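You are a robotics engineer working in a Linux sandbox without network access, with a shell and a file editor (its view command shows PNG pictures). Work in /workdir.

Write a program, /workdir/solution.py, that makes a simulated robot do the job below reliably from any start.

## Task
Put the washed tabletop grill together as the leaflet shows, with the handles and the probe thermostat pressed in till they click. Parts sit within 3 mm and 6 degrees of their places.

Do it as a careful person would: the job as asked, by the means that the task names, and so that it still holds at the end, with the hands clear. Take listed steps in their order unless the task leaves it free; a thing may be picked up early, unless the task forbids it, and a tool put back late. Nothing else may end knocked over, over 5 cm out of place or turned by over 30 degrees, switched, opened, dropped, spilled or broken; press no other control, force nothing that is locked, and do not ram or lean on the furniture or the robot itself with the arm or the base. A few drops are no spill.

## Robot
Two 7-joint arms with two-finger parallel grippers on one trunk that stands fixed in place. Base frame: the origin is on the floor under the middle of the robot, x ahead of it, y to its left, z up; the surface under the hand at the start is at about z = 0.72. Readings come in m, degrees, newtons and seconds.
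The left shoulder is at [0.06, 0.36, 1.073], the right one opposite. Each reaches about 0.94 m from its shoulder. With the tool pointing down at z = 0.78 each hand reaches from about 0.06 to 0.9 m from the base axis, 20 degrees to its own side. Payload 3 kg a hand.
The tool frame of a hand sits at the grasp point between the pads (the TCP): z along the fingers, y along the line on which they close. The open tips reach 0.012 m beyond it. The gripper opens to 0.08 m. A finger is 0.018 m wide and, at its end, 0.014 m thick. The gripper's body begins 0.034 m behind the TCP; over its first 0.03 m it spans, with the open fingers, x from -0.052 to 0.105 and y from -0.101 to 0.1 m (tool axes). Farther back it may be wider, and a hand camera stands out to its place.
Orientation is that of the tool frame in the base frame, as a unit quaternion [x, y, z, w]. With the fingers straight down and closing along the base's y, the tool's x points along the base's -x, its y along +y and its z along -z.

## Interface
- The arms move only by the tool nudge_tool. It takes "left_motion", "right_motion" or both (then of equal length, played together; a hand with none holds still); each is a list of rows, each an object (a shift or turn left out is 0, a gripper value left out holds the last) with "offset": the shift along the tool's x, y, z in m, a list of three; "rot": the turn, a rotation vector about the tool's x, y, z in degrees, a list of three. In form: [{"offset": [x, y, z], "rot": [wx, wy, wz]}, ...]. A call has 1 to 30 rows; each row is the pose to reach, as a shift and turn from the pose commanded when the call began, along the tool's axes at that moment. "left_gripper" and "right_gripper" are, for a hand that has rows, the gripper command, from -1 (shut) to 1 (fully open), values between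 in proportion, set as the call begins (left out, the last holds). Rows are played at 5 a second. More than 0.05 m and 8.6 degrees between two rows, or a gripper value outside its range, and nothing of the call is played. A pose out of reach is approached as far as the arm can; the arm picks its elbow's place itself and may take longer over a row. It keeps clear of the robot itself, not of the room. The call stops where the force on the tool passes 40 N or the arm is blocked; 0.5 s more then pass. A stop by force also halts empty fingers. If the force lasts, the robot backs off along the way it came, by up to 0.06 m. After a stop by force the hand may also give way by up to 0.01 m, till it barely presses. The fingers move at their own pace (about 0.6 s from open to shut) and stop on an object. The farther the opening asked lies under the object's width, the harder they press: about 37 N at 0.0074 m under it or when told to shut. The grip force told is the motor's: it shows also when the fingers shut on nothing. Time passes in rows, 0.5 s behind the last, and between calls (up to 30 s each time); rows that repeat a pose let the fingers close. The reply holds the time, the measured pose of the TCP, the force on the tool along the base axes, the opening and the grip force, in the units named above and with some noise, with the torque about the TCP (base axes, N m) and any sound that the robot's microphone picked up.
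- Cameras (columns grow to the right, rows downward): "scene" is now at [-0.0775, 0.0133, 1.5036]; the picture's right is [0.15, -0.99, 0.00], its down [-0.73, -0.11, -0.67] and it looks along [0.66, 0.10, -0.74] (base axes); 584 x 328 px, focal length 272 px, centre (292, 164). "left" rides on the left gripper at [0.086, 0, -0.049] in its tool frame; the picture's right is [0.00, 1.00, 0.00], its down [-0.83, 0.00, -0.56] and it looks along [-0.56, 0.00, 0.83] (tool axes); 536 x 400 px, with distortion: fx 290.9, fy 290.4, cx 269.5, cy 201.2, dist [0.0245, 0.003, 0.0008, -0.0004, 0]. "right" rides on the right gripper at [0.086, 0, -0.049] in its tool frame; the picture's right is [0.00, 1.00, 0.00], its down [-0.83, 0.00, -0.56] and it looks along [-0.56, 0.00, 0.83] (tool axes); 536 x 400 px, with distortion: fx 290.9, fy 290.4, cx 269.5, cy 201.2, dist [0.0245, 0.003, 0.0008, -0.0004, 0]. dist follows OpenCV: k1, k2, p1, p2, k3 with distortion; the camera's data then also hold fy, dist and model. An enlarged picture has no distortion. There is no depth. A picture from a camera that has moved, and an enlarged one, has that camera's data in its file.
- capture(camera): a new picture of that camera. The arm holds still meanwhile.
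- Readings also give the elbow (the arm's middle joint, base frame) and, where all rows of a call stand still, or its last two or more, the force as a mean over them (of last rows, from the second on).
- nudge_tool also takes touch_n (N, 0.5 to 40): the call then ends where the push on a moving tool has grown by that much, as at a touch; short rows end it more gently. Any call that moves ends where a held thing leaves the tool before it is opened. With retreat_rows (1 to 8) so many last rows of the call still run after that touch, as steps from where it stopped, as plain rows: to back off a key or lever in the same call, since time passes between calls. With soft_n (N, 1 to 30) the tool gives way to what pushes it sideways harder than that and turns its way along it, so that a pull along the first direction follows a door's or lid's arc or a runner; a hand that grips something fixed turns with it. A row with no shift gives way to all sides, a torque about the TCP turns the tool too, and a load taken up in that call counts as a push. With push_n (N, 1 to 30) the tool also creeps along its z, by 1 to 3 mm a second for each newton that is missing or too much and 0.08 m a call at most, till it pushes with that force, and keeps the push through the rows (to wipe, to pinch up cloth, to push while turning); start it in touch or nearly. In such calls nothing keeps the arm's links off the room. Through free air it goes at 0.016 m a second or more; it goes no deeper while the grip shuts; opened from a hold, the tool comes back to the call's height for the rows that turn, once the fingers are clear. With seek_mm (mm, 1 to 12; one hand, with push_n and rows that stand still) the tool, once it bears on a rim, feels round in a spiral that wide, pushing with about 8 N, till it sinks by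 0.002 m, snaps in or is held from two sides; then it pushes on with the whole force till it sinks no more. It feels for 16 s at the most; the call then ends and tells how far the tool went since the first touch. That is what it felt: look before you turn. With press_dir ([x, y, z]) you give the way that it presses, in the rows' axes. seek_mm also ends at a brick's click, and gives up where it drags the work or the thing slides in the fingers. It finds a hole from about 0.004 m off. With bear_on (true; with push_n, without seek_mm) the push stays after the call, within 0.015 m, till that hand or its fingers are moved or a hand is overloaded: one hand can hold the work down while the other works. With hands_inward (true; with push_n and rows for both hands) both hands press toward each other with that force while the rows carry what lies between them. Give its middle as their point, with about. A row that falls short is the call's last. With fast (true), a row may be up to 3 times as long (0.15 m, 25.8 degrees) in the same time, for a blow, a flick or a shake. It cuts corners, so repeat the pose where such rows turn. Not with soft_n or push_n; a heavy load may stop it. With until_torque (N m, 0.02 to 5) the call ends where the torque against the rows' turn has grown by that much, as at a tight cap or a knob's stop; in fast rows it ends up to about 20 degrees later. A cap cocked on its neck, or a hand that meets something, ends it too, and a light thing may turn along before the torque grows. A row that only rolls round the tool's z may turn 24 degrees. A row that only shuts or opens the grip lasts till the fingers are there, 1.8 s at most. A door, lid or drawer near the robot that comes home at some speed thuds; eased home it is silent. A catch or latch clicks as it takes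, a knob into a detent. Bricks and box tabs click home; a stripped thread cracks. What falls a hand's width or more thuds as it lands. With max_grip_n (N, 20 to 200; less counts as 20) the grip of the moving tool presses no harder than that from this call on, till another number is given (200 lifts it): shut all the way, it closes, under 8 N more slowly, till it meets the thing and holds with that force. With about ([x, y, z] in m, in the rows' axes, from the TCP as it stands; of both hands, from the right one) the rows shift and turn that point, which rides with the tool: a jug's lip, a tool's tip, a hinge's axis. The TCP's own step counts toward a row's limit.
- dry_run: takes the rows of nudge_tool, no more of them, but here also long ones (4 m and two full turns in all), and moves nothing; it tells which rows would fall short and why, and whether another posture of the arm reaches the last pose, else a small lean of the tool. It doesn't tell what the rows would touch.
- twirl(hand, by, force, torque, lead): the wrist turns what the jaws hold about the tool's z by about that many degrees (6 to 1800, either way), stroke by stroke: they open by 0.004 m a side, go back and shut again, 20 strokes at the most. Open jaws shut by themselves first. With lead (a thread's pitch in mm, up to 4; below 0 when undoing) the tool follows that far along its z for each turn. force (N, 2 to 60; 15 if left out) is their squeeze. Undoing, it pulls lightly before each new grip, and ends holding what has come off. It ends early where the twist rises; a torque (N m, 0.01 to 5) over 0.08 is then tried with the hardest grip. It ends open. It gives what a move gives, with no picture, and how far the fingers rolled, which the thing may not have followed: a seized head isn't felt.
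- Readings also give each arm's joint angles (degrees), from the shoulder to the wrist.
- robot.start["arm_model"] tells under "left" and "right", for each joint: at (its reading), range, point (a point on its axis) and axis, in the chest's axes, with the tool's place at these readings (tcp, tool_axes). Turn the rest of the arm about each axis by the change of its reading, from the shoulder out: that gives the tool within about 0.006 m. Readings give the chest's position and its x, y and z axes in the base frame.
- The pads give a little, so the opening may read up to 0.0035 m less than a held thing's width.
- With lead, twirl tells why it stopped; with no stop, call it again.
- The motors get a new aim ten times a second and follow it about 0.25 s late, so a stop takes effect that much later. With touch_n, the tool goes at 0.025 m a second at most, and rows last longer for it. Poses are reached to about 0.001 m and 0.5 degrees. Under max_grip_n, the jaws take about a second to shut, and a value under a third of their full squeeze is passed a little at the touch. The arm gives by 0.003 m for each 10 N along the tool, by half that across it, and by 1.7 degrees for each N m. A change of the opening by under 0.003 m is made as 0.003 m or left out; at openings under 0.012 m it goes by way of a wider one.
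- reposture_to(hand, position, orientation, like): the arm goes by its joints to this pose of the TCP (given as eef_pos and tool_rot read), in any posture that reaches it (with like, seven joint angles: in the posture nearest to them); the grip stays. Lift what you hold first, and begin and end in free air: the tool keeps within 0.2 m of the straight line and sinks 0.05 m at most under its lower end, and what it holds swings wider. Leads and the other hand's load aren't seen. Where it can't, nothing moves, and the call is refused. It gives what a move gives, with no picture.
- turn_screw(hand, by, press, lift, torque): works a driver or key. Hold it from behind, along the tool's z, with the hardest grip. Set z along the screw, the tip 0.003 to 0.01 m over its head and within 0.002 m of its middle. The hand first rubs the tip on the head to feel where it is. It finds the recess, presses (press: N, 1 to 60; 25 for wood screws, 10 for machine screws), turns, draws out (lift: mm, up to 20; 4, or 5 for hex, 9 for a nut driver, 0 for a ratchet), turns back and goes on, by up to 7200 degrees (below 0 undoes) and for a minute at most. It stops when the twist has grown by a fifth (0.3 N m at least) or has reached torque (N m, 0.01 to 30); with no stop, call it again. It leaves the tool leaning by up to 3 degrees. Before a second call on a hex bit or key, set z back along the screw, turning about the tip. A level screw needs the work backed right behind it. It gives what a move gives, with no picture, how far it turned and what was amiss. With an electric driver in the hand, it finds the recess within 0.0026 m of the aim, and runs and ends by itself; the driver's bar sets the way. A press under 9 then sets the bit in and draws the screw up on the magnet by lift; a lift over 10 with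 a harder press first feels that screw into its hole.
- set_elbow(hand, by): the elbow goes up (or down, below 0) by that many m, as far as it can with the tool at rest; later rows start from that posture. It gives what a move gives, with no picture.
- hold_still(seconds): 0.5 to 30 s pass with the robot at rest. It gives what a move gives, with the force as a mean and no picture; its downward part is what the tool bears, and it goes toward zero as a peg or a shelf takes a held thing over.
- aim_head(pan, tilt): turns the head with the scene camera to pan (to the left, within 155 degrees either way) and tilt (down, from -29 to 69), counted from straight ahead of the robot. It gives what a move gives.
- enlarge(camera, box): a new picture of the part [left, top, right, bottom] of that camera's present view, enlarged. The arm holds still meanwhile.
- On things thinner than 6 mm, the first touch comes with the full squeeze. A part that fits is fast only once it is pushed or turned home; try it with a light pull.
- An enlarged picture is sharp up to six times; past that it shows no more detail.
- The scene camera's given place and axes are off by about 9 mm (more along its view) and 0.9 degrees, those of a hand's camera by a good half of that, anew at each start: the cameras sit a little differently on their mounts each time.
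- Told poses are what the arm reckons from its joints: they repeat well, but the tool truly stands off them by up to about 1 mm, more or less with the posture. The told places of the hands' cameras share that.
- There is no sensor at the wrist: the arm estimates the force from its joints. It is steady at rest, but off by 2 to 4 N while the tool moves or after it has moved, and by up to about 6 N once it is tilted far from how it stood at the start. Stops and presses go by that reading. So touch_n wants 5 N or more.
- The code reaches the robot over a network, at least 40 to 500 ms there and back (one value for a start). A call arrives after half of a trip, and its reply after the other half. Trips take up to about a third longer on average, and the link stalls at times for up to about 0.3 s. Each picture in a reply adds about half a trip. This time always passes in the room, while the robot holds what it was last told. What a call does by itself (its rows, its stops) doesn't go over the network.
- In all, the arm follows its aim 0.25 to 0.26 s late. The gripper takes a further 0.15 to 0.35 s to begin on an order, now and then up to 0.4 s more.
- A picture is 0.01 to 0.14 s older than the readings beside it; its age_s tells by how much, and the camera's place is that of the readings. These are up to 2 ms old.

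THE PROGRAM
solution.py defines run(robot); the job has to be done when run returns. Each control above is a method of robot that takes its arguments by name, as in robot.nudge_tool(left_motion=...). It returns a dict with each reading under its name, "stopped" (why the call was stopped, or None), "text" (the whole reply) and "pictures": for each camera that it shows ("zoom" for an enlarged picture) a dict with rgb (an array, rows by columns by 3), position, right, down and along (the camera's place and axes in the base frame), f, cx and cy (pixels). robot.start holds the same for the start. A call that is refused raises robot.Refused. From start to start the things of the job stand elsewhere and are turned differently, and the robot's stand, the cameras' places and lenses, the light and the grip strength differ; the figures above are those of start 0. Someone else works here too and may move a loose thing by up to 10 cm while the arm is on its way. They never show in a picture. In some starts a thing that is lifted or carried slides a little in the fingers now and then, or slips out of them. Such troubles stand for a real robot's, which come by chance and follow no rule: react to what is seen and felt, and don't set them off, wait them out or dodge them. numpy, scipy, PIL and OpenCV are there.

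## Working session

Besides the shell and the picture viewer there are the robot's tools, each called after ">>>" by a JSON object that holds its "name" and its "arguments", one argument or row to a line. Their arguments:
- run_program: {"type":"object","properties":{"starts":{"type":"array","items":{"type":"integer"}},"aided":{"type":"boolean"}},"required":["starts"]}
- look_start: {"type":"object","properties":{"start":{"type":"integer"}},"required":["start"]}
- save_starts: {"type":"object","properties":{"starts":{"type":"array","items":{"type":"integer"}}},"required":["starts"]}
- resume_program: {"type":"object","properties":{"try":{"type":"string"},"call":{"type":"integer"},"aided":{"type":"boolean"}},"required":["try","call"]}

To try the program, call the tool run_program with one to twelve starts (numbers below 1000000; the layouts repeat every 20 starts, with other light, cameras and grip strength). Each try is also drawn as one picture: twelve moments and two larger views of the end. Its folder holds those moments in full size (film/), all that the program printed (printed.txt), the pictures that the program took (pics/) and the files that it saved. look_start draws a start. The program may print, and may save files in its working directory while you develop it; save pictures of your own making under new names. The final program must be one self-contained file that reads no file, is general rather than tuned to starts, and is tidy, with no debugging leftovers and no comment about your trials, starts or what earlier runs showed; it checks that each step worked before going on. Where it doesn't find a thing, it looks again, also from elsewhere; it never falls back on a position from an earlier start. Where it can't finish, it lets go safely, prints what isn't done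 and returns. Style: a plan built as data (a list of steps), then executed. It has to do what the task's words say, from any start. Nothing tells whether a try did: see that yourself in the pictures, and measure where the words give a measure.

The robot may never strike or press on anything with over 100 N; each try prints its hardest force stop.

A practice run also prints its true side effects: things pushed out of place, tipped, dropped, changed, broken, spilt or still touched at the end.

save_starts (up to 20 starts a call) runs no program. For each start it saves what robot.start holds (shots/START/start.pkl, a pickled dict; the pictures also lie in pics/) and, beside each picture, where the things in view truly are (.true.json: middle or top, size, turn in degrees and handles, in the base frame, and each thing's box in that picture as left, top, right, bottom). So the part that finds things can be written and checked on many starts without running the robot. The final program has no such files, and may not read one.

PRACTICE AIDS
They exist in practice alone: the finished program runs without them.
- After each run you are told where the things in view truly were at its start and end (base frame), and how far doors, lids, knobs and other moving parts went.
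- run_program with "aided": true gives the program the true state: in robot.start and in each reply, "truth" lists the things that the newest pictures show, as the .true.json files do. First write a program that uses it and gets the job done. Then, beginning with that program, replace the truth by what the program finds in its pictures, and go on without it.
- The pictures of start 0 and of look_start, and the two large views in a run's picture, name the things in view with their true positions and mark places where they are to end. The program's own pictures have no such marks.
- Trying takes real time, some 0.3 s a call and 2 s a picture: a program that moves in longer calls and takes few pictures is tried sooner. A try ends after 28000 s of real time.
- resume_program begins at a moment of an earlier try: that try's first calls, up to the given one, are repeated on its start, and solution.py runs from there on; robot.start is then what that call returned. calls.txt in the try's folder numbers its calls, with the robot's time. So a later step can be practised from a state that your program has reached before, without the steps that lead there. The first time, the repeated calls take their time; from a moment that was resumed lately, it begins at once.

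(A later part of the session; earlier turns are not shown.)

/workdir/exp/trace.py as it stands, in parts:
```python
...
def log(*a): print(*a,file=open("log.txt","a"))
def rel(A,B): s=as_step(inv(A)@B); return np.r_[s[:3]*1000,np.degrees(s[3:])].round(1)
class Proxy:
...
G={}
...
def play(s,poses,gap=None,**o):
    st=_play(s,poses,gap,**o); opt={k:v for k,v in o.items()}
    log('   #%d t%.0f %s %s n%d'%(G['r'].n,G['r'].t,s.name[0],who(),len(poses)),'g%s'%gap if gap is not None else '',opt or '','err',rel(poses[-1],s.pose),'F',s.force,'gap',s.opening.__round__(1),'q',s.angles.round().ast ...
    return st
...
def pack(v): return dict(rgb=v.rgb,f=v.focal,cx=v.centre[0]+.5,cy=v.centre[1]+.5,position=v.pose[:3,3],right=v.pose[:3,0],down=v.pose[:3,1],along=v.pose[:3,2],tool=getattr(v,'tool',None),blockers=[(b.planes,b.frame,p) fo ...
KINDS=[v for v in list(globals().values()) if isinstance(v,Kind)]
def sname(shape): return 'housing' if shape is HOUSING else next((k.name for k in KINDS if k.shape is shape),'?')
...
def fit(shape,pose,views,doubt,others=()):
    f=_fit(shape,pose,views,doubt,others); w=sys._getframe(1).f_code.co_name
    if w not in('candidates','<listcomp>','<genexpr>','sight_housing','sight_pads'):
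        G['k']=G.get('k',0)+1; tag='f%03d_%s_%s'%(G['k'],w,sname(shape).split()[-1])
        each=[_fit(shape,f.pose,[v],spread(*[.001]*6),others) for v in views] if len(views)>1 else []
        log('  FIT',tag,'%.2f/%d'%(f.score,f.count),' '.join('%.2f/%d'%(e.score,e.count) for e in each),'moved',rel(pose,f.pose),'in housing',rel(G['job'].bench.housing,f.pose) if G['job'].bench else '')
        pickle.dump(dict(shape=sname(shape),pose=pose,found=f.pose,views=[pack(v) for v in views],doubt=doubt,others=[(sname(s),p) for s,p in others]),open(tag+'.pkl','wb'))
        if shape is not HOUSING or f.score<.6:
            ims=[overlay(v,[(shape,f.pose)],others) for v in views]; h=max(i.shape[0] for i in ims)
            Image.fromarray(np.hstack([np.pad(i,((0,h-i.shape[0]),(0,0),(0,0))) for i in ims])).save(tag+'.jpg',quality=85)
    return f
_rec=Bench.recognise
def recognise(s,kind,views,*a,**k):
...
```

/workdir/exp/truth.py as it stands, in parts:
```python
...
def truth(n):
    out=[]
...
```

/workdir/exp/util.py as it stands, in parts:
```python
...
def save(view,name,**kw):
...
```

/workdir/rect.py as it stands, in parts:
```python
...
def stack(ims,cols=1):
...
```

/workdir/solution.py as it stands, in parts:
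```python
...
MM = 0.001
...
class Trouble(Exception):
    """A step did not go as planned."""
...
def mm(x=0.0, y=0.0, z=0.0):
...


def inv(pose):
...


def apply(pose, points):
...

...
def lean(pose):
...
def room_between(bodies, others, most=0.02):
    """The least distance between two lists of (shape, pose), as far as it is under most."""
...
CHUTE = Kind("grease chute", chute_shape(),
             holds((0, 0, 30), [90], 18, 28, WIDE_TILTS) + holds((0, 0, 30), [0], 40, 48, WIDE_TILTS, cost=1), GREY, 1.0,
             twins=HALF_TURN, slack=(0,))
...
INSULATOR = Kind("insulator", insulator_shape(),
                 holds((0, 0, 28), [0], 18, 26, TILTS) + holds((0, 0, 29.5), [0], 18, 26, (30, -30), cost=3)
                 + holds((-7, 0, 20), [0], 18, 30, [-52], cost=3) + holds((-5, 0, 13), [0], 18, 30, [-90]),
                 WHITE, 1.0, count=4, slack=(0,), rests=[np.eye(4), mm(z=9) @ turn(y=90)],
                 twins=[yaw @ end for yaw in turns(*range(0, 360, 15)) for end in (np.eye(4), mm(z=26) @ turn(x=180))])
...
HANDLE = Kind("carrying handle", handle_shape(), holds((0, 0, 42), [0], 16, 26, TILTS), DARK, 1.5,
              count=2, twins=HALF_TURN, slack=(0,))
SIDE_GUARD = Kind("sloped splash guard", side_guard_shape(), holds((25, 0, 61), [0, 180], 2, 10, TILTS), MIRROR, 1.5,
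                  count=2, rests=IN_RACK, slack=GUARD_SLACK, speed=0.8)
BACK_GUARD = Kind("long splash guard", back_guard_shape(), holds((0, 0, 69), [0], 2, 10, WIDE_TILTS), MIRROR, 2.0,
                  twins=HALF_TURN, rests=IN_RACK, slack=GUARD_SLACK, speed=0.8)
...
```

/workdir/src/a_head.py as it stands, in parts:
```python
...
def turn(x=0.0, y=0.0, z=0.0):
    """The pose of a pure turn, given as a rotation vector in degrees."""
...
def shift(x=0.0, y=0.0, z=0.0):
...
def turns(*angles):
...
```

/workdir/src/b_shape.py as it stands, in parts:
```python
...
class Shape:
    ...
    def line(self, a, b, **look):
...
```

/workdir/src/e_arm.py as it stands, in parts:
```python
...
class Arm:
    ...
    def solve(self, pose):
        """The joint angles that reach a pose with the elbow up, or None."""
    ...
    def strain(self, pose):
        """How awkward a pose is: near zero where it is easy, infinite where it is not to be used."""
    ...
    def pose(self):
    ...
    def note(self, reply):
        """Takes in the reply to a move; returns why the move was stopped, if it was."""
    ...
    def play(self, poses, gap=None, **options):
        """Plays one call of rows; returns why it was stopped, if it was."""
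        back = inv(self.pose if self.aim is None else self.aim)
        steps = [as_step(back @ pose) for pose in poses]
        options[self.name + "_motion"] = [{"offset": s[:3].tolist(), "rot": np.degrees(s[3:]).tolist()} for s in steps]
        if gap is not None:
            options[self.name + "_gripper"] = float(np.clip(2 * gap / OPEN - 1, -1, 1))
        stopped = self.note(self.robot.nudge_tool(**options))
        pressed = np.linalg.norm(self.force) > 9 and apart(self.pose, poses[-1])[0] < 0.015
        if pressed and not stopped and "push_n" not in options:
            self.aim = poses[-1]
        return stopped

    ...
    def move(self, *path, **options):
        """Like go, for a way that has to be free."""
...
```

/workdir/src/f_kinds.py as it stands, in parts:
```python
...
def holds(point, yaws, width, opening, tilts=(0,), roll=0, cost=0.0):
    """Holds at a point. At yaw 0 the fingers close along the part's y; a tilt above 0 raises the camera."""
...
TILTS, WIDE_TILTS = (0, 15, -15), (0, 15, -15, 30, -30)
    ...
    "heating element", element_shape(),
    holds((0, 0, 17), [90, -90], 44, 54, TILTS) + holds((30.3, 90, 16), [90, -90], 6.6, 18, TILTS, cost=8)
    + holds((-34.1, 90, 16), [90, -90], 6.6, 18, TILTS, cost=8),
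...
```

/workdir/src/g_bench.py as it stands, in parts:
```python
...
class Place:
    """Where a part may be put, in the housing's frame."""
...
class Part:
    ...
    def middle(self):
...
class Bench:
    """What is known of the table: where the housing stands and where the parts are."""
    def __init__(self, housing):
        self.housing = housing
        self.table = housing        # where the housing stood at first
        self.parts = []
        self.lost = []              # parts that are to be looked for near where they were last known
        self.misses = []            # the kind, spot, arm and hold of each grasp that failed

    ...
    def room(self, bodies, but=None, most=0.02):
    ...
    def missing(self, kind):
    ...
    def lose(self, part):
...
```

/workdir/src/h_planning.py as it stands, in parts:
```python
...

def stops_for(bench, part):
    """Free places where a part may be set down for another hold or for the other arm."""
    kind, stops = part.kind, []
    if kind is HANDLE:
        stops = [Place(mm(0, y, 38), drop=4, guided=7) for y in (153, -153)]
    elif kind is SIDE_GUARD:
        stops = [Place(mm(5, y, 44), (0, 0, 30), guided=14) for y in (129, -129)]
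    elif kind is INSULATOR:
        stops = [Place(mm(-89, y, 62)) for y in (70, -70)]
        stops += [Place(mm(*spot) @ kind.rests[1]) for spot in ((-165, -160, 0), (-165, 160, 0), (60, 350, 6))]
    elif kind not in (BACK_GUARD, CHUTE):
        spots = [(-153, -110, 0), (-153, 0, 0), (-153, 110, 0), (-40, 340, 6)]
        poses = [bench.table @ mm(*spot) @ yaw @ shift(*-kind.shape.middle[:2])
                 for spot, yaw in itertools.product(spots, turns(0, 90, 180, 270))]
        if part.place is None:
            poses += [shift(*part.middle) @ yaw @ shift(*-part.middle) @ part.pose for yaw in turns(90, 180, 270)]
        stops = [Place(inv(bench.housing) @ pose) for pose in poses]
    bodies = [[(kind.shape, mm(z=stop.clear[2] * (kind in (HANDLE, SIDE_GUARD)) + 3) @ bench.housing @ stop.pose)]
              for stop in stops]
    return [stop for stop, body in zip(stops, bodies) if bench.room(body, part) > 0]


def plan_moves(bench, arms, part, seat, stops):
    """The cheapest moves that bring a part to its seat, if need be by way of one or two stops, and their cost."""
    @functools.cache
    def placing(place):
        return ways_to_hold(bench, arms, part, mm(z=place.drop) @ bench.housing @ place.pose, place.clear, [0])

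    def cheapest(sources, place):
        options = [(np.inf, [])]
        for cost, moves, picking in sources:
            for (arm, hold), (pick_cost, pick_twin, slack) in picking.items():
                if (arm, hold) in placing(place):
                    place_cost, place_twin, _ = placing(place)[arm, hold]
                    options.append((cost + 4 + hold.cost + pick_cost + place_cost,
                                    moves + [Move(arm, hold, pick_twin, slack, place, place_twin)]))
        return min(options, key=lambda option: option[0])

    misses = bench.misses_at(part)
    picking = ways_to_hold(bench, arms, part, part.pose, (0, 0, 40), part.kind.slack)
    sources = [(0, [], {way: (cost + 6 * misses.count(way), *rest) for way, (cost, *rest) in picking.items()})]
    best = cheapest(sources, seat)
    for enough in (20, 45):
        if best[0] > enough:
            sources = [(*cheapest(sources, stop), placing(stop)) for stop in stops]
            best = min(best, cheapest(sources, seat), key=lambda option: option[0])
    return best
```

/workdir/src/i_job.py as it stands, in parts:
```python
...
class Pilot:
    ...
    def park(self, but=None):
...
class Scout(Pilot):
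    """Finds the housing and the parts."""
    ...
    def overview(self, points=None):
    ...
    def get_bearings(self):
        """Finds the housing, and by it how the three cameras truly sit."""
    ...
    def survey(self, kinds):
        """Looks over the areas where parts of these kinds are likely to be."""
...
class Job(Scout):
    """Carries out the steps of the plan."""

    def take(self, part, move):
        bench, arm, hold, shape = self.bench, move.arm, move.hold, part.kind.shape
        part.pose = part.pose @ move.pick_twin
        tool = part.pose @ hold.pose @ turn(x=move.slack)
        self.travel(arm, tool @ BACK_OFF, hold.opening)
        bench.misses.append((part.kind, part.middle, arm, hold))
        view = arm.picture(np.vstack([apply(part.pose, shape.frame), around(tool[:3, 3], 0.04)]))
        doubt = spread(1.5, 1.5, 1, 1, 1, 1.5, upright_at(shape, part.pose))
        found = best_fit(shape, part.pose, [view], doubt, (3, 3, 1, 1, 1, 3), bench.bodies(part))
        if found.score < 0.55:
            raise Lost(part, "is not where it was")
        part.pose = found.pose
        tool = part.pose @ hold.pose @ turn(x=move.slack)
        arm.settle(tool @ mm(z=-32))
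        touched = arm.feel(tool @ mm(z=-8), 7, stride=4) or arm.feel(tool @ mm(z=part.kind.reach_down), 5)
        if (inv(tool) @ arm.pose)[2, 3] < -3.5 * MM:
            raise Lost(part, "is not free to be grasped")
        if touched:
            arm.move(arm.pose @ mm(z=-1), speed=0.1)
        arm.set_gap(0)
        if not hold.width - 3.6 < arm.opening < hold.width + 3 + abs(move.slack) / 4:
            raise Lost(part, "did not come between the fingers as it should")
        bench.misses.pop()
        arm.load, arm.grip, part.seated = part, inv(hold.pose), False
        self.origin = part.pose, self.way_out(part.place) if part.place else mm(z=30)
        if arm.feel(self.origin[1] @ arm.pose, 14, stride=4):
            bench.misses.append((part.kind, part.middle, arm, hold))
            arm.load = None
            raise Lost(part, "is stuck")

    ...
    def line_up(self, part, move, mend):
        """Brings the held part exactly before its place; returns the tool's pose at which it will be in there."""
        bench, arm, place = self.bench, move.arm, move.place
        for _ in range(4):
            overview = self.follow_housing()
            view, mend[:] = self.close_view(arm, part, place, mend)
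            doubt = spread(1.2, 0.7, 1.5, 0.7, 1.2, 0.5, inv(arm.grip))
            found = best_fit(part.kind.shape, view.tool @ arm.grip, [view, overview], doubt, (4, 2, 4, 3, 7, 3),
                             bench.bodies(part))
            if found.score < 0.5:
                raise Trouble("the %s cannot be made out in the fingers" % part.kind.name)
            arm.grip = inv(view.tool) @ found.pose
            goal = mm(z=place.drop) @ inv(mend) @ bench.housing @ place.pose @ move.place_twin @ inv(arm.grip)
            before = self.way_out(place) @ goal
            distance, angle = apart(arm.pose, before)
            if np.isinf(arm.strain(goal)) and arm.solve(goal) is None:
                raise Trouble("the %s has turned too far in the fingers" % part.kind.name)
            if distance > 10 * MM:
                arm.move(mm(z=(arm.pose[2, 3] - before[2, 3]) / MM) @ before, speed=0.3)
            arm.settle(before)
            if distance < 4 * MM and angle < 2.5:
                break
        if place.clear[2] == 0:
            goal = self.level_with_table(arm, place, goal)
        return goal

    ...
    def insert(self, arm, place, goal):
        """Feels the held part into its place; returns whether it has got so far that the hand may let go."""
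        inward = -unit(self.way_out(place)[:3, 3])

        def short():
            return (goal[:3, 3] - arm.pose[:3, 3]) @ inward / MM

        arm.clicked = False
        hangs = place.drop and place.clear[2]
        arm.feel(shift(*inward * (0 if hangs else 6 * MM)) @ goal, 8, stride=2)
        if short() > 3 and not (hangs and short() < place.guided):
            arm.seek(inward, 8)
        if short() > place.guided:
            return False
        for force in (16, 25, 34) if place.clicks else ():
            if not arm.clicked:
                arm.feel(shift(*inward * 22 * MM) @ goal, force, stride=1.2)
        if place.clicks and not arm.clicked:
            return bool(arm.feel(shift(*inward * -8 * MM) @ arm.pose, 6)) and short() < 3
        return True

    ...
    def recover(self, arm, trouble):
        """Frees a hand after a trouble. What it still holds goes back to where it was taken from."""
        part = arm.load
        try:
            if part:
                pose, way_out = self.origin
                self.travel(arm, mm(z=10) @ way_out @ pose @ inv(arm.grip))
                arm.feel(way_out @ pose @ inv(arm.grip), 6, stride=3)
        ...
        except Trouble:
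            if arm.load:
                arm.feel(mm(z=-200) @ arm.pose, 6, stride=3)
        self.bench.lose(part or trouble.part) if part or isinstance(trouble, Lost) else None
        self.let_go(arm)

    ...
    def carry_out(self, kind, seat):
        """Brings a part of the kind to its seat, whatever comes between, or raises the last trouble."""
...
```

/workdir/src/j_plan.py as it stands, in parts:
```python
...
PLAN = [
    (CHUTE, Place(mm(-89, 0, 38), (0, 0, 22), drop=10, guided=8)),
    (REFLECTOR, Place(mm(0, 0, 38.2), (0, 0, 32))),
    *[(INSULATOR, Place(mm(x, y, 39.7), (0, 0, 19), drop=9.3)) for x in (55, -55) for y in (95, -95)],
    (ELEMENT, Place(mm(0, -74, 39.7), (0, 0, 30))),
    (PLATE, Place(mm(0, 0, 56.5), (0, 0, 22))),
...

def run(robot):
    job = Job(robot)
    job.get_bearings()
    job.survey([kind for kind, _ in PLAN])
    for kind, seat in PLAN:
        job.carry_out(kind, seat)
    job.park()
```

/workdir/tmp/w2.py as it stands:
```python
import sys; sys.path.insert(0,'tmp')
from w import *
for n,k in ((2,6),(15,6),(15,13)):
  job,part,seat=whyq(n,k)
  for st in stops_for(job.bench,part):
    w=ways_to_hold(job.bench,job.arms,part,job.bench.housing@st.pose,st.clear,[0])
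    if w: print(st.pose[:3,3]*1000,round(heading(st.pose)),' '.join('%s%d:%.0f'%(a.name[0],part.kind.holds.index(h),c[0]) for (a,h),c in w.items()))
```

View /workdir/shots/15/pics/000_scene.png

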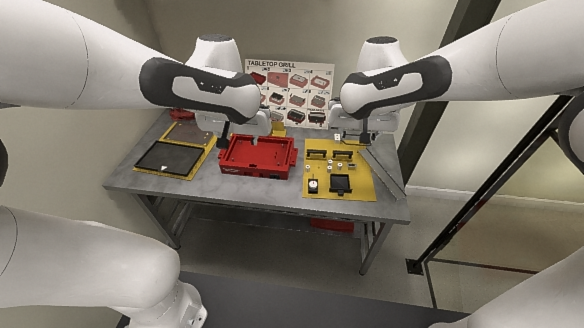

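```bash
cd /workdir; python3 - <<'E'
def sub(f,a,b):
    s=open(f).read(); assert a in s,(f,a); open(f,'w').write(s.replace(a,b,1))
sub('src/h_planning.py','''            poses += [shift(*part.middle) @ yaw @ shift(*-part.middle) @ part.pose for yaw in turns(90, 180, 270)]
''','''            poses += [shift(*part.middle) @ yaw @ shift(*-part.middle) @ part.pose for yaw in turns(*range(30, 360, 30))]
''')
sub('src/f_kinds.py','holds((0, 0, 17), [90, -90], 44, 54, TILTS)','holds((0, 0, 20), [90, -90], 44, 54, TILTS)')
E
export OMP_NUM_THREADS=1; time ./py exp/plan1.py "[2,15]"; ./py tmp/w2.py | grep -v "pick\|place" | cut -c1-300
```

```text
 2 chu:l0 ref:l3 ins:l0 ins:l0 ins:l0 ins:l6+r5+l0 ele:r9(4)+l0(3) pla:l0 han:l0 han:r0 gua:l0s-4 gua:l0s-4 gua:l0s-8 war:l8 the:r0 cup:r1 29s
15 chu:l0 ref:l3s-6 ins:l0 ins:l0 ins:l0 ins:l0 ele:r1s-11+l3 pla:l0 han:l0 han:r0 gua:l0s-4 gua:l0s-4 gua:l0s-4 war:r0+l4 the:r0 cup:r1 29s
== heating element [ 166.12 -247.93    6.  ] 164.0
[-151.1  -182.35    0.  ] 0 r0:1 r1:2 r2:0 r4:6 l1:2 l3:1 l4:0 l5:2
[-154.9   182.35    0.  ] 180 l0:0 l1:0 l2:0 l3:0 l4:0
[ 128.65 -248.26    6.  ] -166 r6:4 r9:3
[  96.37 -267.28    6.  ] -136 r0:4 r3:4 r4:4 r6:6 r9:6 l0:5 l3:11
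[  77.93 -299.88    6.  ] -106 r0:0 r3:0 r10:2 l0:5 l3:5
[  78.26 -337.35    6.  ] -76 r0:0 r2:3 r3:0 r4:3 r8:3 r10:3 r16:7 l2:4 l4:4
[  97.28 -369.63    6.  ] -46 r0:0 r2:2
[ 129.88 -388.07    6.  ] -16 r0:1 r2:2 r4:9
[ 167.35 -387.74    6.  ] 14 r12:5 r15:6 l17:10
[ 199.63 -368.72    6.  ] 44 r12:3 r15:3
[ 218.07 -336.12    6.  ] 74 r7:5 r12:2 r13:1 r15:2 l7:7
[ 217.74 -298.65    6.  ] 104 r7:1 r12:7 r13:1 r15:7 l7:7
[ 198.72 -266.37    6.  ] 134 r6:11 r9:5 r17:1
== heating element [ 168.06 -330.96    3.  ] -176.00000000000003
[-151.1  -182.35    0.  ] 0 r0:1 r1:2 r2:0 r4:6 l1:2 l3:1 l4:0 l5:2
[-154.9   182.35    0.  ] 180 l0:0 l1:0 l2:0 l3:0 l4:0
[ 132.97 -344.08    3.  ] -146 r0:6 r3:6 r6:4 r8:2 r9:4 r10:2
[ 109.14 -372.99    3.  ] -116 r0:0 r3:0 r8:1 r10:1
[ 181.94 -475.04    3.  ] 4 r14:4 r16:4
[ 217.03 -461.92    3.  ] 34 r12:2 r13:1 r15:2 r17:1
[ 240.86 -433.01    3.  ] 64 r7:6 r11:6 r12:2 r13:1 r15:2
[ 247.04 -396.06    3.  ] 94 r7:1 r12:5 r13:1 r15:5 r17:1
== bun warmer [ -12. -508.    3.] -61.0
[-153.  110.    0.] 0 l6:1 l8:1 l12:1 l14:1 l15:0 l16:1 l18:1 l20:0 l21:1 l22:1 l24:1
[-153.  110.    0.] 180 l6:1 l8:1 l12:1 l14:1 l15:0 l16:1 l18:1 l20:0 l21:1 l22:1 l24:1
[-40. 340.   6.] 0 l0:0 l1:0 l2:0 l3:0 l4:0 l5:0 l6:0 l7:0 l8:0 l9:0 l10:0 l11:0 l12:0 l13:0 l14:0 l15:0 l16:0 l17:0 l18:0 l19:0 l20:0 l21:0 l22:0 l23:0 l24:0
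[-40. 340.   6.] 90 l0:0 l1:0 l2:1 l3:0 l4:4 l5:0 l6:0 l7:0 l8:1 l9:4 l10:0 l11:0 l12:1 l13:0 l14:6 l15:0 l16:0 l17:0 l19:4 l20:0 l21:0 l22:3 l23:0
[-40. 340.   6.] 180 l0:0 l1:0 l2:0 l3:0 l4:0 l5:0 l6:0 l7:0 l8:0 l9:0 l10:0 l11:0 l12:0 l13:0 l14:0 l15:0 l16:0 l17:0 l18:0 l19:0 l20:0 l21:0 l22:0 l23:0 l24:0
[-40. 340.   6.] -90 l0:0 l1:0 l2:1 l3:0 l4:4 l5:0 l6:0 l7:0 l8:1 l9:4 l10:0 l11:0 l12:1 l13:0 l14:6 l15:0 l16:0 l17:0 l19:4 l20:0 l21:0 l22:3 l23:0
[ -12. -508.    3.] -31 r0:0 r1:0 r2:0 r3:0 r4:0 r5:0 r6:0 r7:0 r8:0 r9:0 r10:0 r11:0 r12:0 r13:0 r14:0 r15:0 r16:0 r17:0 r18:0 r19:0 r20:0 r21:0 r22:0 r23:0 r24:0
[ -12. -508.    3.] -1 r0:0 r1:0 r2:0 r3:0 r4:0 r5:0 r6:0 r7:0 r8:0 r9:0 r10:0 r11:0 r12:0 r13:0 r14:0 r15:0 r16:0 r17:0 r18:0 r19:0 r20:0 r21:0 r22:0 r23:0 r24:0 l8:3 l12:4 l14:1 l18:1 l20:5 l22:0 l24:0
[ -12. -508.    3.] 59 r0:0 r1:0 r2:0 r3:0 r4:0 r5:0 r6:0 r7:0 r8:0 r9:0 r10:0 r11:0 r12:0 r13:0 r14:0 r15:0 r16:0 r17:0 r18:1 r19:0 r20:0 r21:0 r22:0 r23:0 r24:1 l3:1 l4:1 l6:0 l8:0 l12:0 l14:0 l15:0 l16:0 l18:1 l20:0 l22:0 l24:1
[ -12. -508.    3.] 89 r0:0 r1:0 r2:0 r3:0 r4:0 r5:0 r6:0 r7:0 r8:1 r9:0 r10:0 r11:0 r12:0 r13:0 r14:1 r15:0 r16:0 r17:0 r19:0 r20:0 r21:0 r22:0 r23:0 l3:7 l4:7 l6:3 l8:1 l12:3 l14:1 l15:5 l16:0 l18:0 l20:5 l22:0 l24:0
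[ -12. -508.    3.] 119 r0:0 r1:0 r2:1 r3:0 r4:3 r5:0 r6:0 r7:0 r8:1 r9:2 r10:0 r11:0 r12:3 r13:0 r14:3 r15:0 r16:0 r17:0 r19:2 r20:0 r21:0 r22:3 r23:0
[ -12. -508.    3.] 149 r0:0 r1:0 r2:0 r3:0 r4:0 r5:0 r6:0 r7:0 r8:0 r9:0 r10:0 r11:0 r12:0 r13:0 r14:0 r15:0 r16:0 r17:0 r18:0 r19:0 r20:0 r21:0 r22:0 r23:0 r24:0
[ -12. -508.    3.] 179 r0:0 r1:0 r2:0 r3:0 r4:0 r5:0 r6:0 r7:0 r8:0 r9:0 r10:0 r11:0 r12:0 r13:0 r14:0 r15:0 r16:0 r17:0 r18:0 r19:0 r20:0 r21:0 r22:0 r23:0 r24:0 l8:3 l12:4 l14:1 l18:1 l20:5 l22:0 l24:0
[ -12. -508.    3.] -121 r0:0 r1:0 r2:0 r3:0 r4:0 r5:0 r6:0 r7:0 r8:0 r9:0 r10:0 r11:0 r12:0 r13:0 r14:0 r15:0 r16:0 r17:0 r18:1 r19:0 r20:0 r21:0 r22:0 r23:0 r24:1 l3:1 l4:1 l6:0 l8:0 l12:0 l14:0 l15:0 l16:0 l18:1 l20:0 l22:0 l24:1
[ -12. -508.    3.] -91 r0:0 r1:0 r2:0 r3:0 r4:0 r5:0 r6:0 r7:0 r8:1 r9:0 r10:0 r11:0 r12:0 r13:0 r14:1 r15:0 r16:0 r17:0 r19:0 r20:0 r21:0 r22:0 r23:0 l3:7 l4:7 l6:3 l8:1 l12:3 l14:1 l15:5 l16:0 l18:0 l20:5 l22:0 l24:0
real	0m29.499s
user	0m57.636s
sys	0m0.116s
```

```bash
cd /workdir; cat rect.py | head -30; ls runs/009_start22; cat exp/cal.py; ./py -c "
from exp.truth import truth
for n in (2,15):
  T=truth(n); h=[t for t in T if t['name']=='grill housing'][0]['centre']
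  print(n,[(t['name'][-9:],round((t['centre'][0]-h[0])*1000),round((t['centre'][1]-h[1])*1000),round((t['centre'][2]-.72)*1000),round(t['yaw'])) for t in T])
"
```

```text
import pickle, numpy as np, cv2
from PIL import Image, ImageDraw
def load(f): return pickle.load(open(f,'rb'))
def camT(p,corr=None):
    M=np.eye(4); R=np.c_[p['right'],p['down'],p['along']]
    u,s,v=np.linalg.svd(R); M[:3,:3]=u@v; M[:3,3]=p['position']
    return M if corr is None else M@corr
def rect(p,origin,ex,ey,xr,yr,res,corr=None,grid=10,gain=1):
    """image with columns along ex, rows along -ey; xr,yr in mm"""
    C=camT(p,corr)
    xs=np.arange(xr[0],xr[1],res)+res/2; ys=np.arange(yr[1],yr[0],-res)-res/2
    X,Y=np.meshgrid(xs,ys)
    P=np.array(origin)+X[...,None]*np.array(ex)/1000+Y[...,None]*np.array(ey)/1000
    c=(P-C[:3,3])@C[:3,:3]
    u=p['f']*c[...,0]/c[...,2]+p['cx']-.5; v=p['f']*c[...,1]/c[...,2]+p['cy']-.5
    im=cv2.remap(p['rgb'],u.astype('f4'),v.astype('f4'),cv2.INTER_CUBIC)
    if gain!=1: im=(255*(im/255.)**(1/gain)).astype('u1')
    im=Image.fromarray(im); d=ImageDraw.Draw(im,'RGBA')
    if grid:
        for x in np.arange(np.ceil(xr[0]/grid)*grid,xr[1],grid):
            px=(x-xr[0])/res; d.line([px,0,px,im.height],fill=(0,255,255,70)); d.text((px+1,1),'%d'%x,fill=(0,255,255))
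        for y in np.arange(np.ceil(yr[0]/grid)*grid,yr[1],grid):
            py=(yr[1]-y)/res; d.line([0,py,im.width,py],fill=(0,255,255,70)); d.text((1,py+1),'%d'%y,fill=(0,255,255))
    return im
def stack(ims,cols=1):
    w=max(i.width for i in ims);h=max(i.height for i in ims)
    W=Image.new('RGB',(w*cols,h*((len(ims)+cols-1)//cols)))
    for k,i in enumerate(ims): W.paste(i,((k%cols)*w,(k//cols)*h))
    return W
H.p
a1_r.pkl
a1_r.png
a2_r.pkl
a2_r.png
a3_l.pkl
a3_l.png
a4_l.pkl
a4_l.png
b1_r.pkl
b1_r.png
b2_r.pkl
b2_r.png
b3_l.pkl
b3_l.png
b4_l.pkl
b4_l.png
cal_l.p
cal_r.p
calls.txt
film
film.png
hous_l_-120.pkl
hous_l_-120.png
hous_l_-180.pkl
hous_l_-180.png
hous_l_-60.pkl
hous_l_-60.png
hous_l_0.pkl
hous_l_0.png
hous_l_50.pkl
hous_l_50.png
hous_r_-60.pkl
hous_r_-60.png
pics
printed.txt
scene.pkl
scene.png
solution.py
from dev import *
import time
def cal(run,h,pos,pat='hous_%s_*.pkl'):
    M=np.eye(4); names=sorted(glob.glob(f'runs/{run}/'+pat%h)); views=[View(load(f),M) for f in names]; f0=views[0].focal
    H=housing_shape(); pose=shift(*pos,.72); S=[]; t=time.time()
    for v in views:
        c=search(v,H,pose,(60,63),.03,np.arange(-3,3.1,1),keep=3,grid=1.5)
        fs=[fit(H,p,[v],spread(4,4,6,.8,.8,.8)) for p in c]; print([round(f.score,2) for f in fs])
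        S.append(max(fs,key=lambda f:f.score).pose)
    told=[v.told for v in views]
    pose,k,ok=calibrate(H,pose,spread(20,20,10,.3,.3,5),views,S)
    print('pose',pose[:3,3]*1000,np.degrees(as_step(pose)[3:]),'mount',as_step(M)[:3]*1000,np.degrees(as_step(M)[3:]),k,ok,time.time()-t)
    print([ (v.told[:3,3]-t[:3,3])*1000 for v,t in zip(views,told)])
    pickle.dump((M,k),open(f'runs/{run}/cal_{h}.p','wb'))
def V(run,name,h=None):
    h=h or name.split('_')[1]; M,k=pickle.load(open(f'runs/{run}/cal_{h}.p','rb'))
    p=load(f'runs/{run}/{name}.pkl'); v=View(p,M); v.focal*=k; v.name=name; v.p=p; return v
def VS(run,pat,h=None): return [V(run,f.split('/')[-1][:-4],h) for f in sorted(glob.glob(f'runs/{run}/{pat}.pkl'))]
def rv(v,pose,xr,yr,res,plane='xy',**kw):
    ax={'x':0,'y':1,'z':2}
    p=dict(rgb=v.rgb,f=v.focal,cx=v.centre[0]+.5,cy=v.centre[1]+.5,position=v.pose[:3,3],right=v.pose[:3,0],down=v.pose[:3,1],along=v.pose[:3,2])
    return rect(p,pose[:3,3],pose[:3,ax[plane[0]]],pose[:3,ax[plane[1]]],xr,yr,res,**kw)
if __name__=='__main__':
    cal('006_start5','l',(.515,.065)); cal('006_start5','r',(.515,.065)); cal('005_start0','l',(.615,.265),'hous%.0s_*.pkl')
2 [('l housing', 0, 0, 31, -90), ('ing plate', -76, 351, 19, -84), ('reflector', 102, 369, 15, -84), ('insulator', -15, -215, 19, -90), ('insulator', -15, -258, 19, -90), ('insulator', -71, -177, 8, 3), ('insulator', -15, -344, 19, -90), ('g element', 148, -318, 17, 74), ('ase chute', -15, -393, 19, -90), ('rease cup', -110, -340, 19, -90), ('un warmer', 15, -493, 13, 173), ('ash guard', 190, -25, 39, -96), ('ash guard', 165, -22, 39, -96), ('ash guard', 140, -20, 39, -96), ('ng handle', 40, -247, 31, 0), ('ng handle', 40, -357, 31, 0)]
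15 [('l housing', 0, 0, 31, -90), ('ing plate', -54, 377, 19, -95), ('reflector', 124, 363, 15, -95), ('insulator', -38, -214, 19, 140), ('insulator', -29, -302, 19, 98), ('insulator', 5, -304, 19, -100), ('insulator', -8, -344, 19, -86), ('g element', 175, -403, 14, 94), ('ase chute', -5, -393, 19, -86), ('rease cup', -104, -347, 19, -86), ('un warmer', -12, -508, 13, -151), ('ash guard', 188, 42, 39, -88), ('ash guard', 163, 41, 39, -88), ('ash guard', 138, 41, 39, -88), ('ng handle', 40, -243, 31, 4), ('ng handle', 48, -353, 31, 4)]
```

```bash
cd /workdir; cat > tmp/w3.py <<'E'
from exp.cal import *
from exp.truth import truth
ims=[]
for n in (22,25):
    run='009_start%d'%n; h=[t for t in truth(n%20) if t['name']=='grill housing'][0]['centre']; H=shift(h[0],h[1],.724)
    acc=None
    for nm in ('a2_r','a1_r','a3_l','a4_l'):
        v=V(run,nm); im=np.array(rv(v,H@turn(z=-90),(-600,700),(-260,300),1.3,grid=0,gain=1.4))
        acc=im if acc is None else np.where(acc.sum(2,keepdims=True)>0,acc,im)
    im=Image.fromarray(acc); d=ImageDraw.Draw(im,'RGBA')
    for y in range(-600,701,100): p=(y+600)/1.3; d.line([p,0,p,im.height],fill=(0,255,255,70)); d.text((p+1,1),'y%d'%-y,fill=(0,255,255))
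    for x in range(-200,301,100): p=(300-x)/1.3; d.line([0,p,im.width,p],fill=(0,255,255,70)); d.text((1,p+1),'x%d'%x,fill=(0,255,255))
    ims.append(im)
stack(ims).save('tmp/a.png')
E
./py tmp/w3.py
```

```text
(no output)
```

View /workdir/tmp/a.png

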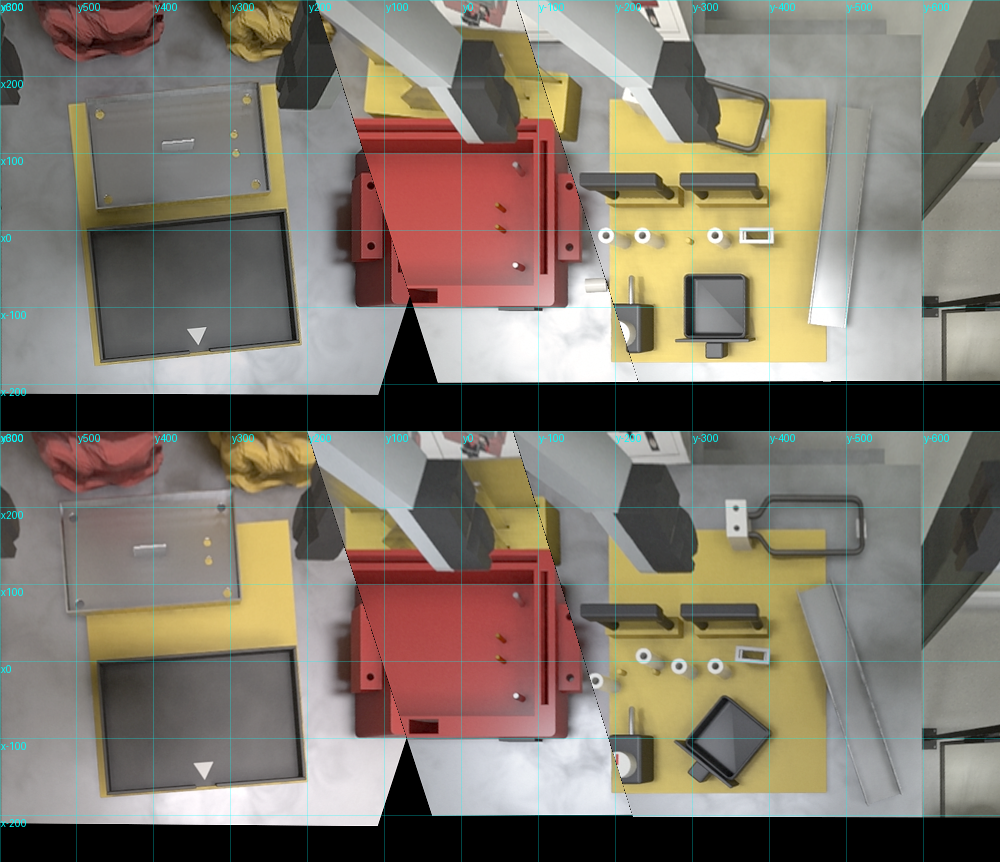

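```bash
cd /workdir; python3 - <<'E'
def sub(f,a,b):
    s=open(f).read(); assert a in s,(f,a); open(f,'w').write(s.replace(a,b,1))
s=open('src/h_planning.py').read()
i=s.index('def stops_for'); j=s.index('def plan_moves')
s=s[:i]+'''def stops_for(bench, part):
    """Free places where a part may be set down for another hold or for the other arm."""
    kind, shape = part.kind, part.kind.shape
    if kind in (HANDLE, SIDE_GUARD):
        stops = [Place(mm(0, y, 38), drop=4, guided=7) if kind is HANDLE else
                 Place(mm(5, np.sign(y) * 129, 44), (0, 0, 30), guided=14) for y in (153, -153)]
        return [stop for stop in stops if bench.room([(shape, mm(z=30) @ bench.housing @ stop.pose)], part) > 0]
    poses = []
    if kind is INSULATOR:
        poses += [bench.housing @ mm(-89, y, 62) for y in (70, -70)]
        poses += [bench.table @ mm(*spot) @ kind.rests[1] for spot in ((-165, -160, 0), (-165, 160, 0), (60, 350, 6))]
    elif kind not in (BACK_GUARD, CHUTE):
        spots = [(-153, -110, 0), (-153, 0, 0), (-153, 110, 0), (-40, 340, 6)]
        poses += [bench.table @ mm(*spot) @ yaw @ shift(*-shape.middle[:2])
                  for spot, yaw in itertools.product(spots, turns(0, 90, 180, 270))]
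        if part.place is None:
            poses += [shift(*part.middle) @ yaw @ shift(*-part.middle) @ part.pose for yaw in turns(*range(30, 360, 30))]
    return [Place(inv(bench.housing) @ pose, guided=9) for pose in poses
            if bench.room([(shape, mm(z=7) @ pose)], part) > 4 * MM
            and room_between([(shape, pose)], bench.holders) > 12 * MM]


'''+s[j:]
open('src/h_planning.py','w').write(s)
sub('src/g_bench.py','''        self.misses = []''','''        self.holders = []           # the room of parts that have stood in holders or on pegs
        self.misses = []''')
sub('src/i_job.py','''    """Carries out the steps of the plan."""
''','''    """Carries out the steps of the plan."""

    def __init__(self, robot):
        super().__init__(robot)
        self.origin = None          # the pose from which the held part was taken, and the shift that freed it
''')
sub('src/i_job.py','''        bench.misses.pop()
''','''        bench.misses.pop()
        if part.place is None and part.kind in (CHUTE, INSULATOR, HANDLE) and lean(part.pose) < 20:
            bench.holders.append(part.body)
''')
sub('src/i_job.py','if np.isinf(arm.strain(goal)) and arm.solve(goal) is None:','if arm.solve(goal) is None:')
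sub('src/i_job.py','''        if short() > 3 and not (hangs and short() < place.guided):
''','''        if short() > place.guided:
''')
sub('src/i_job.py','''        self.bench.lose(part or trouble.part) if part or isinstance(trouble, Lost) else None
''','''        if part or isinstance(trouble, Lost):
            self.bench.lose(part or trouble.part)
''')
sub('src/e_arm.py','''        stopped = self.note(self.robot.nudge_tool(**options))
''','''        try:
            stopped = self.note(self.robot.nudge_tool(**options))
        except self.robot.Refused as refusal:
            raise Trouble("a move of the %s hand was refused (%s)" % (self.name, refusal))
''')
s=open('src/j_plan.py').read()
s=s[:s.index('def run')]+'''def run(robot):
    job, left_to_do = Job(robot), list(PLAN)
    try:
        job.get_bearings()
        job.survey([kind for kind, _ in PLAN])
        while left_to_do:
            job.carry_out(*left_to_do[0])
            left_to_do.pop(0)
    except (Trouble, robot.Refused) as trouble:
        print("Stopped, since %s. Not put in: %s." % (trouble, ", ".join(kind.name for kind, _ in left_to_do)))
    job.withdraw()
'''
open('src/j_plan.py','w').write(s)
s=open('src/i_job.py').read()
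s=s.rstrip('\n')+'''

    def withdraw(self):
        """Sets down what a hand still holds, and takes both hands away."""
        for arm in self.arms:
            try:
                if arm.load:
                    self.recover(arm, None)
                self.park(but=self.arms[arm is self.arms[0]])
            except (Trouble, self.robot.Refused) as trouble:
                print("The %s hand is not clear, since %s." % (arm.name, trouble))


'''
open('src/i_job.py','w').write(s)

s=open('exp/trace.py').read()
i=s.index('_rec=Bench.recognise')
s=s[:i].replace("if w not in('candidates','<listcomp>','<genexpr>','sight_housing','sight_pads'):","if w=='best_fit': w=sys._getframe(2).f_code.co_name\n    if w not in('candidates','<listcomp>','<genexpr>','sight_housing','sight_pads'):")
s=s.replace("(st or '')[:110])","(st or '')[:100].replace('the force on the tool changed by as much as was asked','TOUCH').split('; the comm')[0], s.reply['text'][:400].split('\\n')[0] if 'seek_mm' in o else '')")
s+='''_rec=Scout.recognise
def recognise(s,kind,views,*a,**k):
    t=time.time(); b=s.bench; n=len(b.parts)
    for v in views:
        if not hasattr(v,'saved'): G['v']=v.saved=G.get('v',0)+1; pickle.dump(pack(v),open('v%02d.pkl'%G['v'],'wb'))
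    if not b.missing(kind): return
    out=_rec(s,kind,views,*a,**k)
    log('  RECOGNISE',kind.name,'v',[v.saved for v in views],[rel(b.housing,p.pose) for p in b.parts[n:]],'missing',b.missing(kind),'scores',G.pop('cand',''),'%.0fs'%(time.time()-t))
    return out
Scout.recognise=recognise
_cand=Bench.candidates
def candidates(s,*a):
    out=_cand(s,*a); best=[]
    for f in out:
        if all(np.linalg.norm(apply(f.pose,a[0].shape.middle)-apply(g.pose,a[0].shape.middle))>.008 for g in best): best.append(f)
    G['cand']=[round(f.score,2) for f in best[:a[0].count+2]]; return out
Bench.candidates=candidates
def state(job):
    b=job.bench; seats=[p[1] for p in PLAN]
    return dict(housing=b.housing,table=b.table,parts=[(p.kind.name,p.pose,p.seated,seats.index(p.place) if p.place in seats else None) for p in b.parts],holders=[(sname(s),p) for s,p in b.holders],
        cams=[(c.place,c.mount,c.focal_scale) for c in(job.arms[1].camera,job.arms[0].camera,job.head)],start=G['start'],k=G.get('k',0))
def kind_of(n): return next(k for k in KINDS if k.name==n)
def restore(robot,st):
    robot.start=st['start']; G['start']=st['start']; G['k']=st['k']
    for c in st['start']['pictures'].values(): c['rgb']=np.zeros(c['shape'],'u1')
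    job=Job(robot); job.bench=Bench(st['table']); job.bench.housing=st['housing']
    job.bench.parts=[Part(kind_of(n),p,None if i is None else PLAN[i][1],s) for n,p,s,i in st['parts']]; job.bench.holders=[(kind_of(n).shape,p) for n,p in st['holders']]
    for c,(pl,m,f) in zip((job.arms[1].camera,job.arms[0].camera,job.head),st['cams']): c.place,c.mount[:],c.focal_scale=pl,m,f
    r=robot.hold_still(seconds=.5)
    for a in job.arms: a.reply=r
    for c in st['start']['pictures'].values(): del c['rgb']
    return job
_take=Job.take
def take(s,part,move):
    log(' TAKE',part.kind.name,move.arm.name,'hold',part.kind.holds.index(move.hold),'slack',move.slack,'at',rel(s.bench.housing,part.pose),'to',rel(np.eye(4),move.place.pose))
    return _take(s,part,move)
Job.take=take
_recover=Job.recover
def recover(s,arm,trouble):
    log(' TROUBLE',repr(trouble),'call',G['r'].n); Image.fromarray(s.overview().rgb).save('trouble%04d.jpg'%G['r'].n); return _recover(s,arm,trouble)
Job.recover=recover
_is_at=Job.is_at
def is_at(s,part,pose):
    ok=_is_at(s,part,pose); log('  ISAT',ok,rel(part.pose,pose)); return ok
Job.is_at=is_at
_insert=Job.insert
def insert(s,arm,place,goal):
    ok=_insert(s,arm,place,goal); log('  INSERT',ok,'off',((arm.pose[:3,3]-goal[:3,3])/MM).round(1),'clicked',arm.clicked); return ok
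Job.insert=insert
_do=Job.carry_out
def do(s,kind,seat):
    i=next(i for i,p in enumerate(PLAN) if p[1] is seat)
    log('STEP',i,kind.name,'call',G['r'].n,'t %.0f'%G['r'].t,'real %.0f'%(time.time()-G['t0'])); pickle.dump(state(s),open('state%02d.pkl'%i,'wb'))
    return _do(s,kind,seat)
Job.carry_out=do
_init=Job.__init__
def init(s,robot): _init(s,robot); G['job']=s
Job.__init__=init
_run=run
def run(robot):
    G['t0']=time.time(); robot=G['r']=Proxy(robot)
    try:
        if RESUME:
            st=pickle.loads(base64.b64decode(RESUME)); job=restore(robot,st); robot.n=st['call']+1; main(job,st['step'])
        else:
            G['start']={k:v for k,v in robot.start.items() if k not in('truth','pictures')}
            G['start']['pictures']={c:{**{k:v for k,v in p.items() if k!='rgb'},'shape':p['rgb'].shape} for c,p in robot.start['pictures'].items()}
            _run(robot)
    except Exception as e:
        log(traceback.format_exc()); print('EXC',repr(e)[:150])
    log('END t %.0f real %.0f calls %d'%(robot.t,time.time()-G['t0'],robot.n))
def main(job,step):
    for kind,seat in PLAN[step:STOP]: job.carry_out(kind,seat)
    job.withdraw()
RESUME=None; STOP=None
'''
open('exp/trace.py','w').write(s)
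E
./mk; python3 -m pyflakes solution.py 2>/dev/null | head; python3 -c "import solution"; export OMP_NUM_THREADS=1; time ./py exp/plan1.py "[2,15,4,11]"
```

```text
 2 chu:l0 ref:l3 ins:l0 ins:l0 ins:l0 ins:l6+r5+l0 ele:r9(4)+l0(3) pla:l0 han:l0 han:r0 gua:l0s-4 gua:l0s-4 gua:l0s-8 war:l8 the:r0 cup:r1 30s
15 chu:l0 ref:l3s-6 ins:l0 ins:l0 ins:l0 ins:l0 ele:r1s-11+l3 pla:l0 han:l0 han:r0 gua:l0s-4 gua:l0s-4 gua:l0s-4 war:r0+l4 the:r0 cup:r1 29s
 4 chu:r0 ref:l3 ins:l0 ins:r0 ins:r0 ins:l6+l5+r0 ele:r0 pla:l0 han:l0 han:r0 gua:l0s-4 gua:l0s-4 gua:l0s-4 war:r0 the:l0 cup:r0 34s
11 chu:r0 ref:l3 ins:l2 ins:r0 ins:r1 ins:r0 ele:r0 pla:l0 han:r0+l0 han:r0 gua:l10s-8 gua:l22s-8(3) gua:l2s-16(4) war:r2 the:l1 cup:l1 23s
real	1m2.916s
user	1m55.172s
sys	0m0.083s
```

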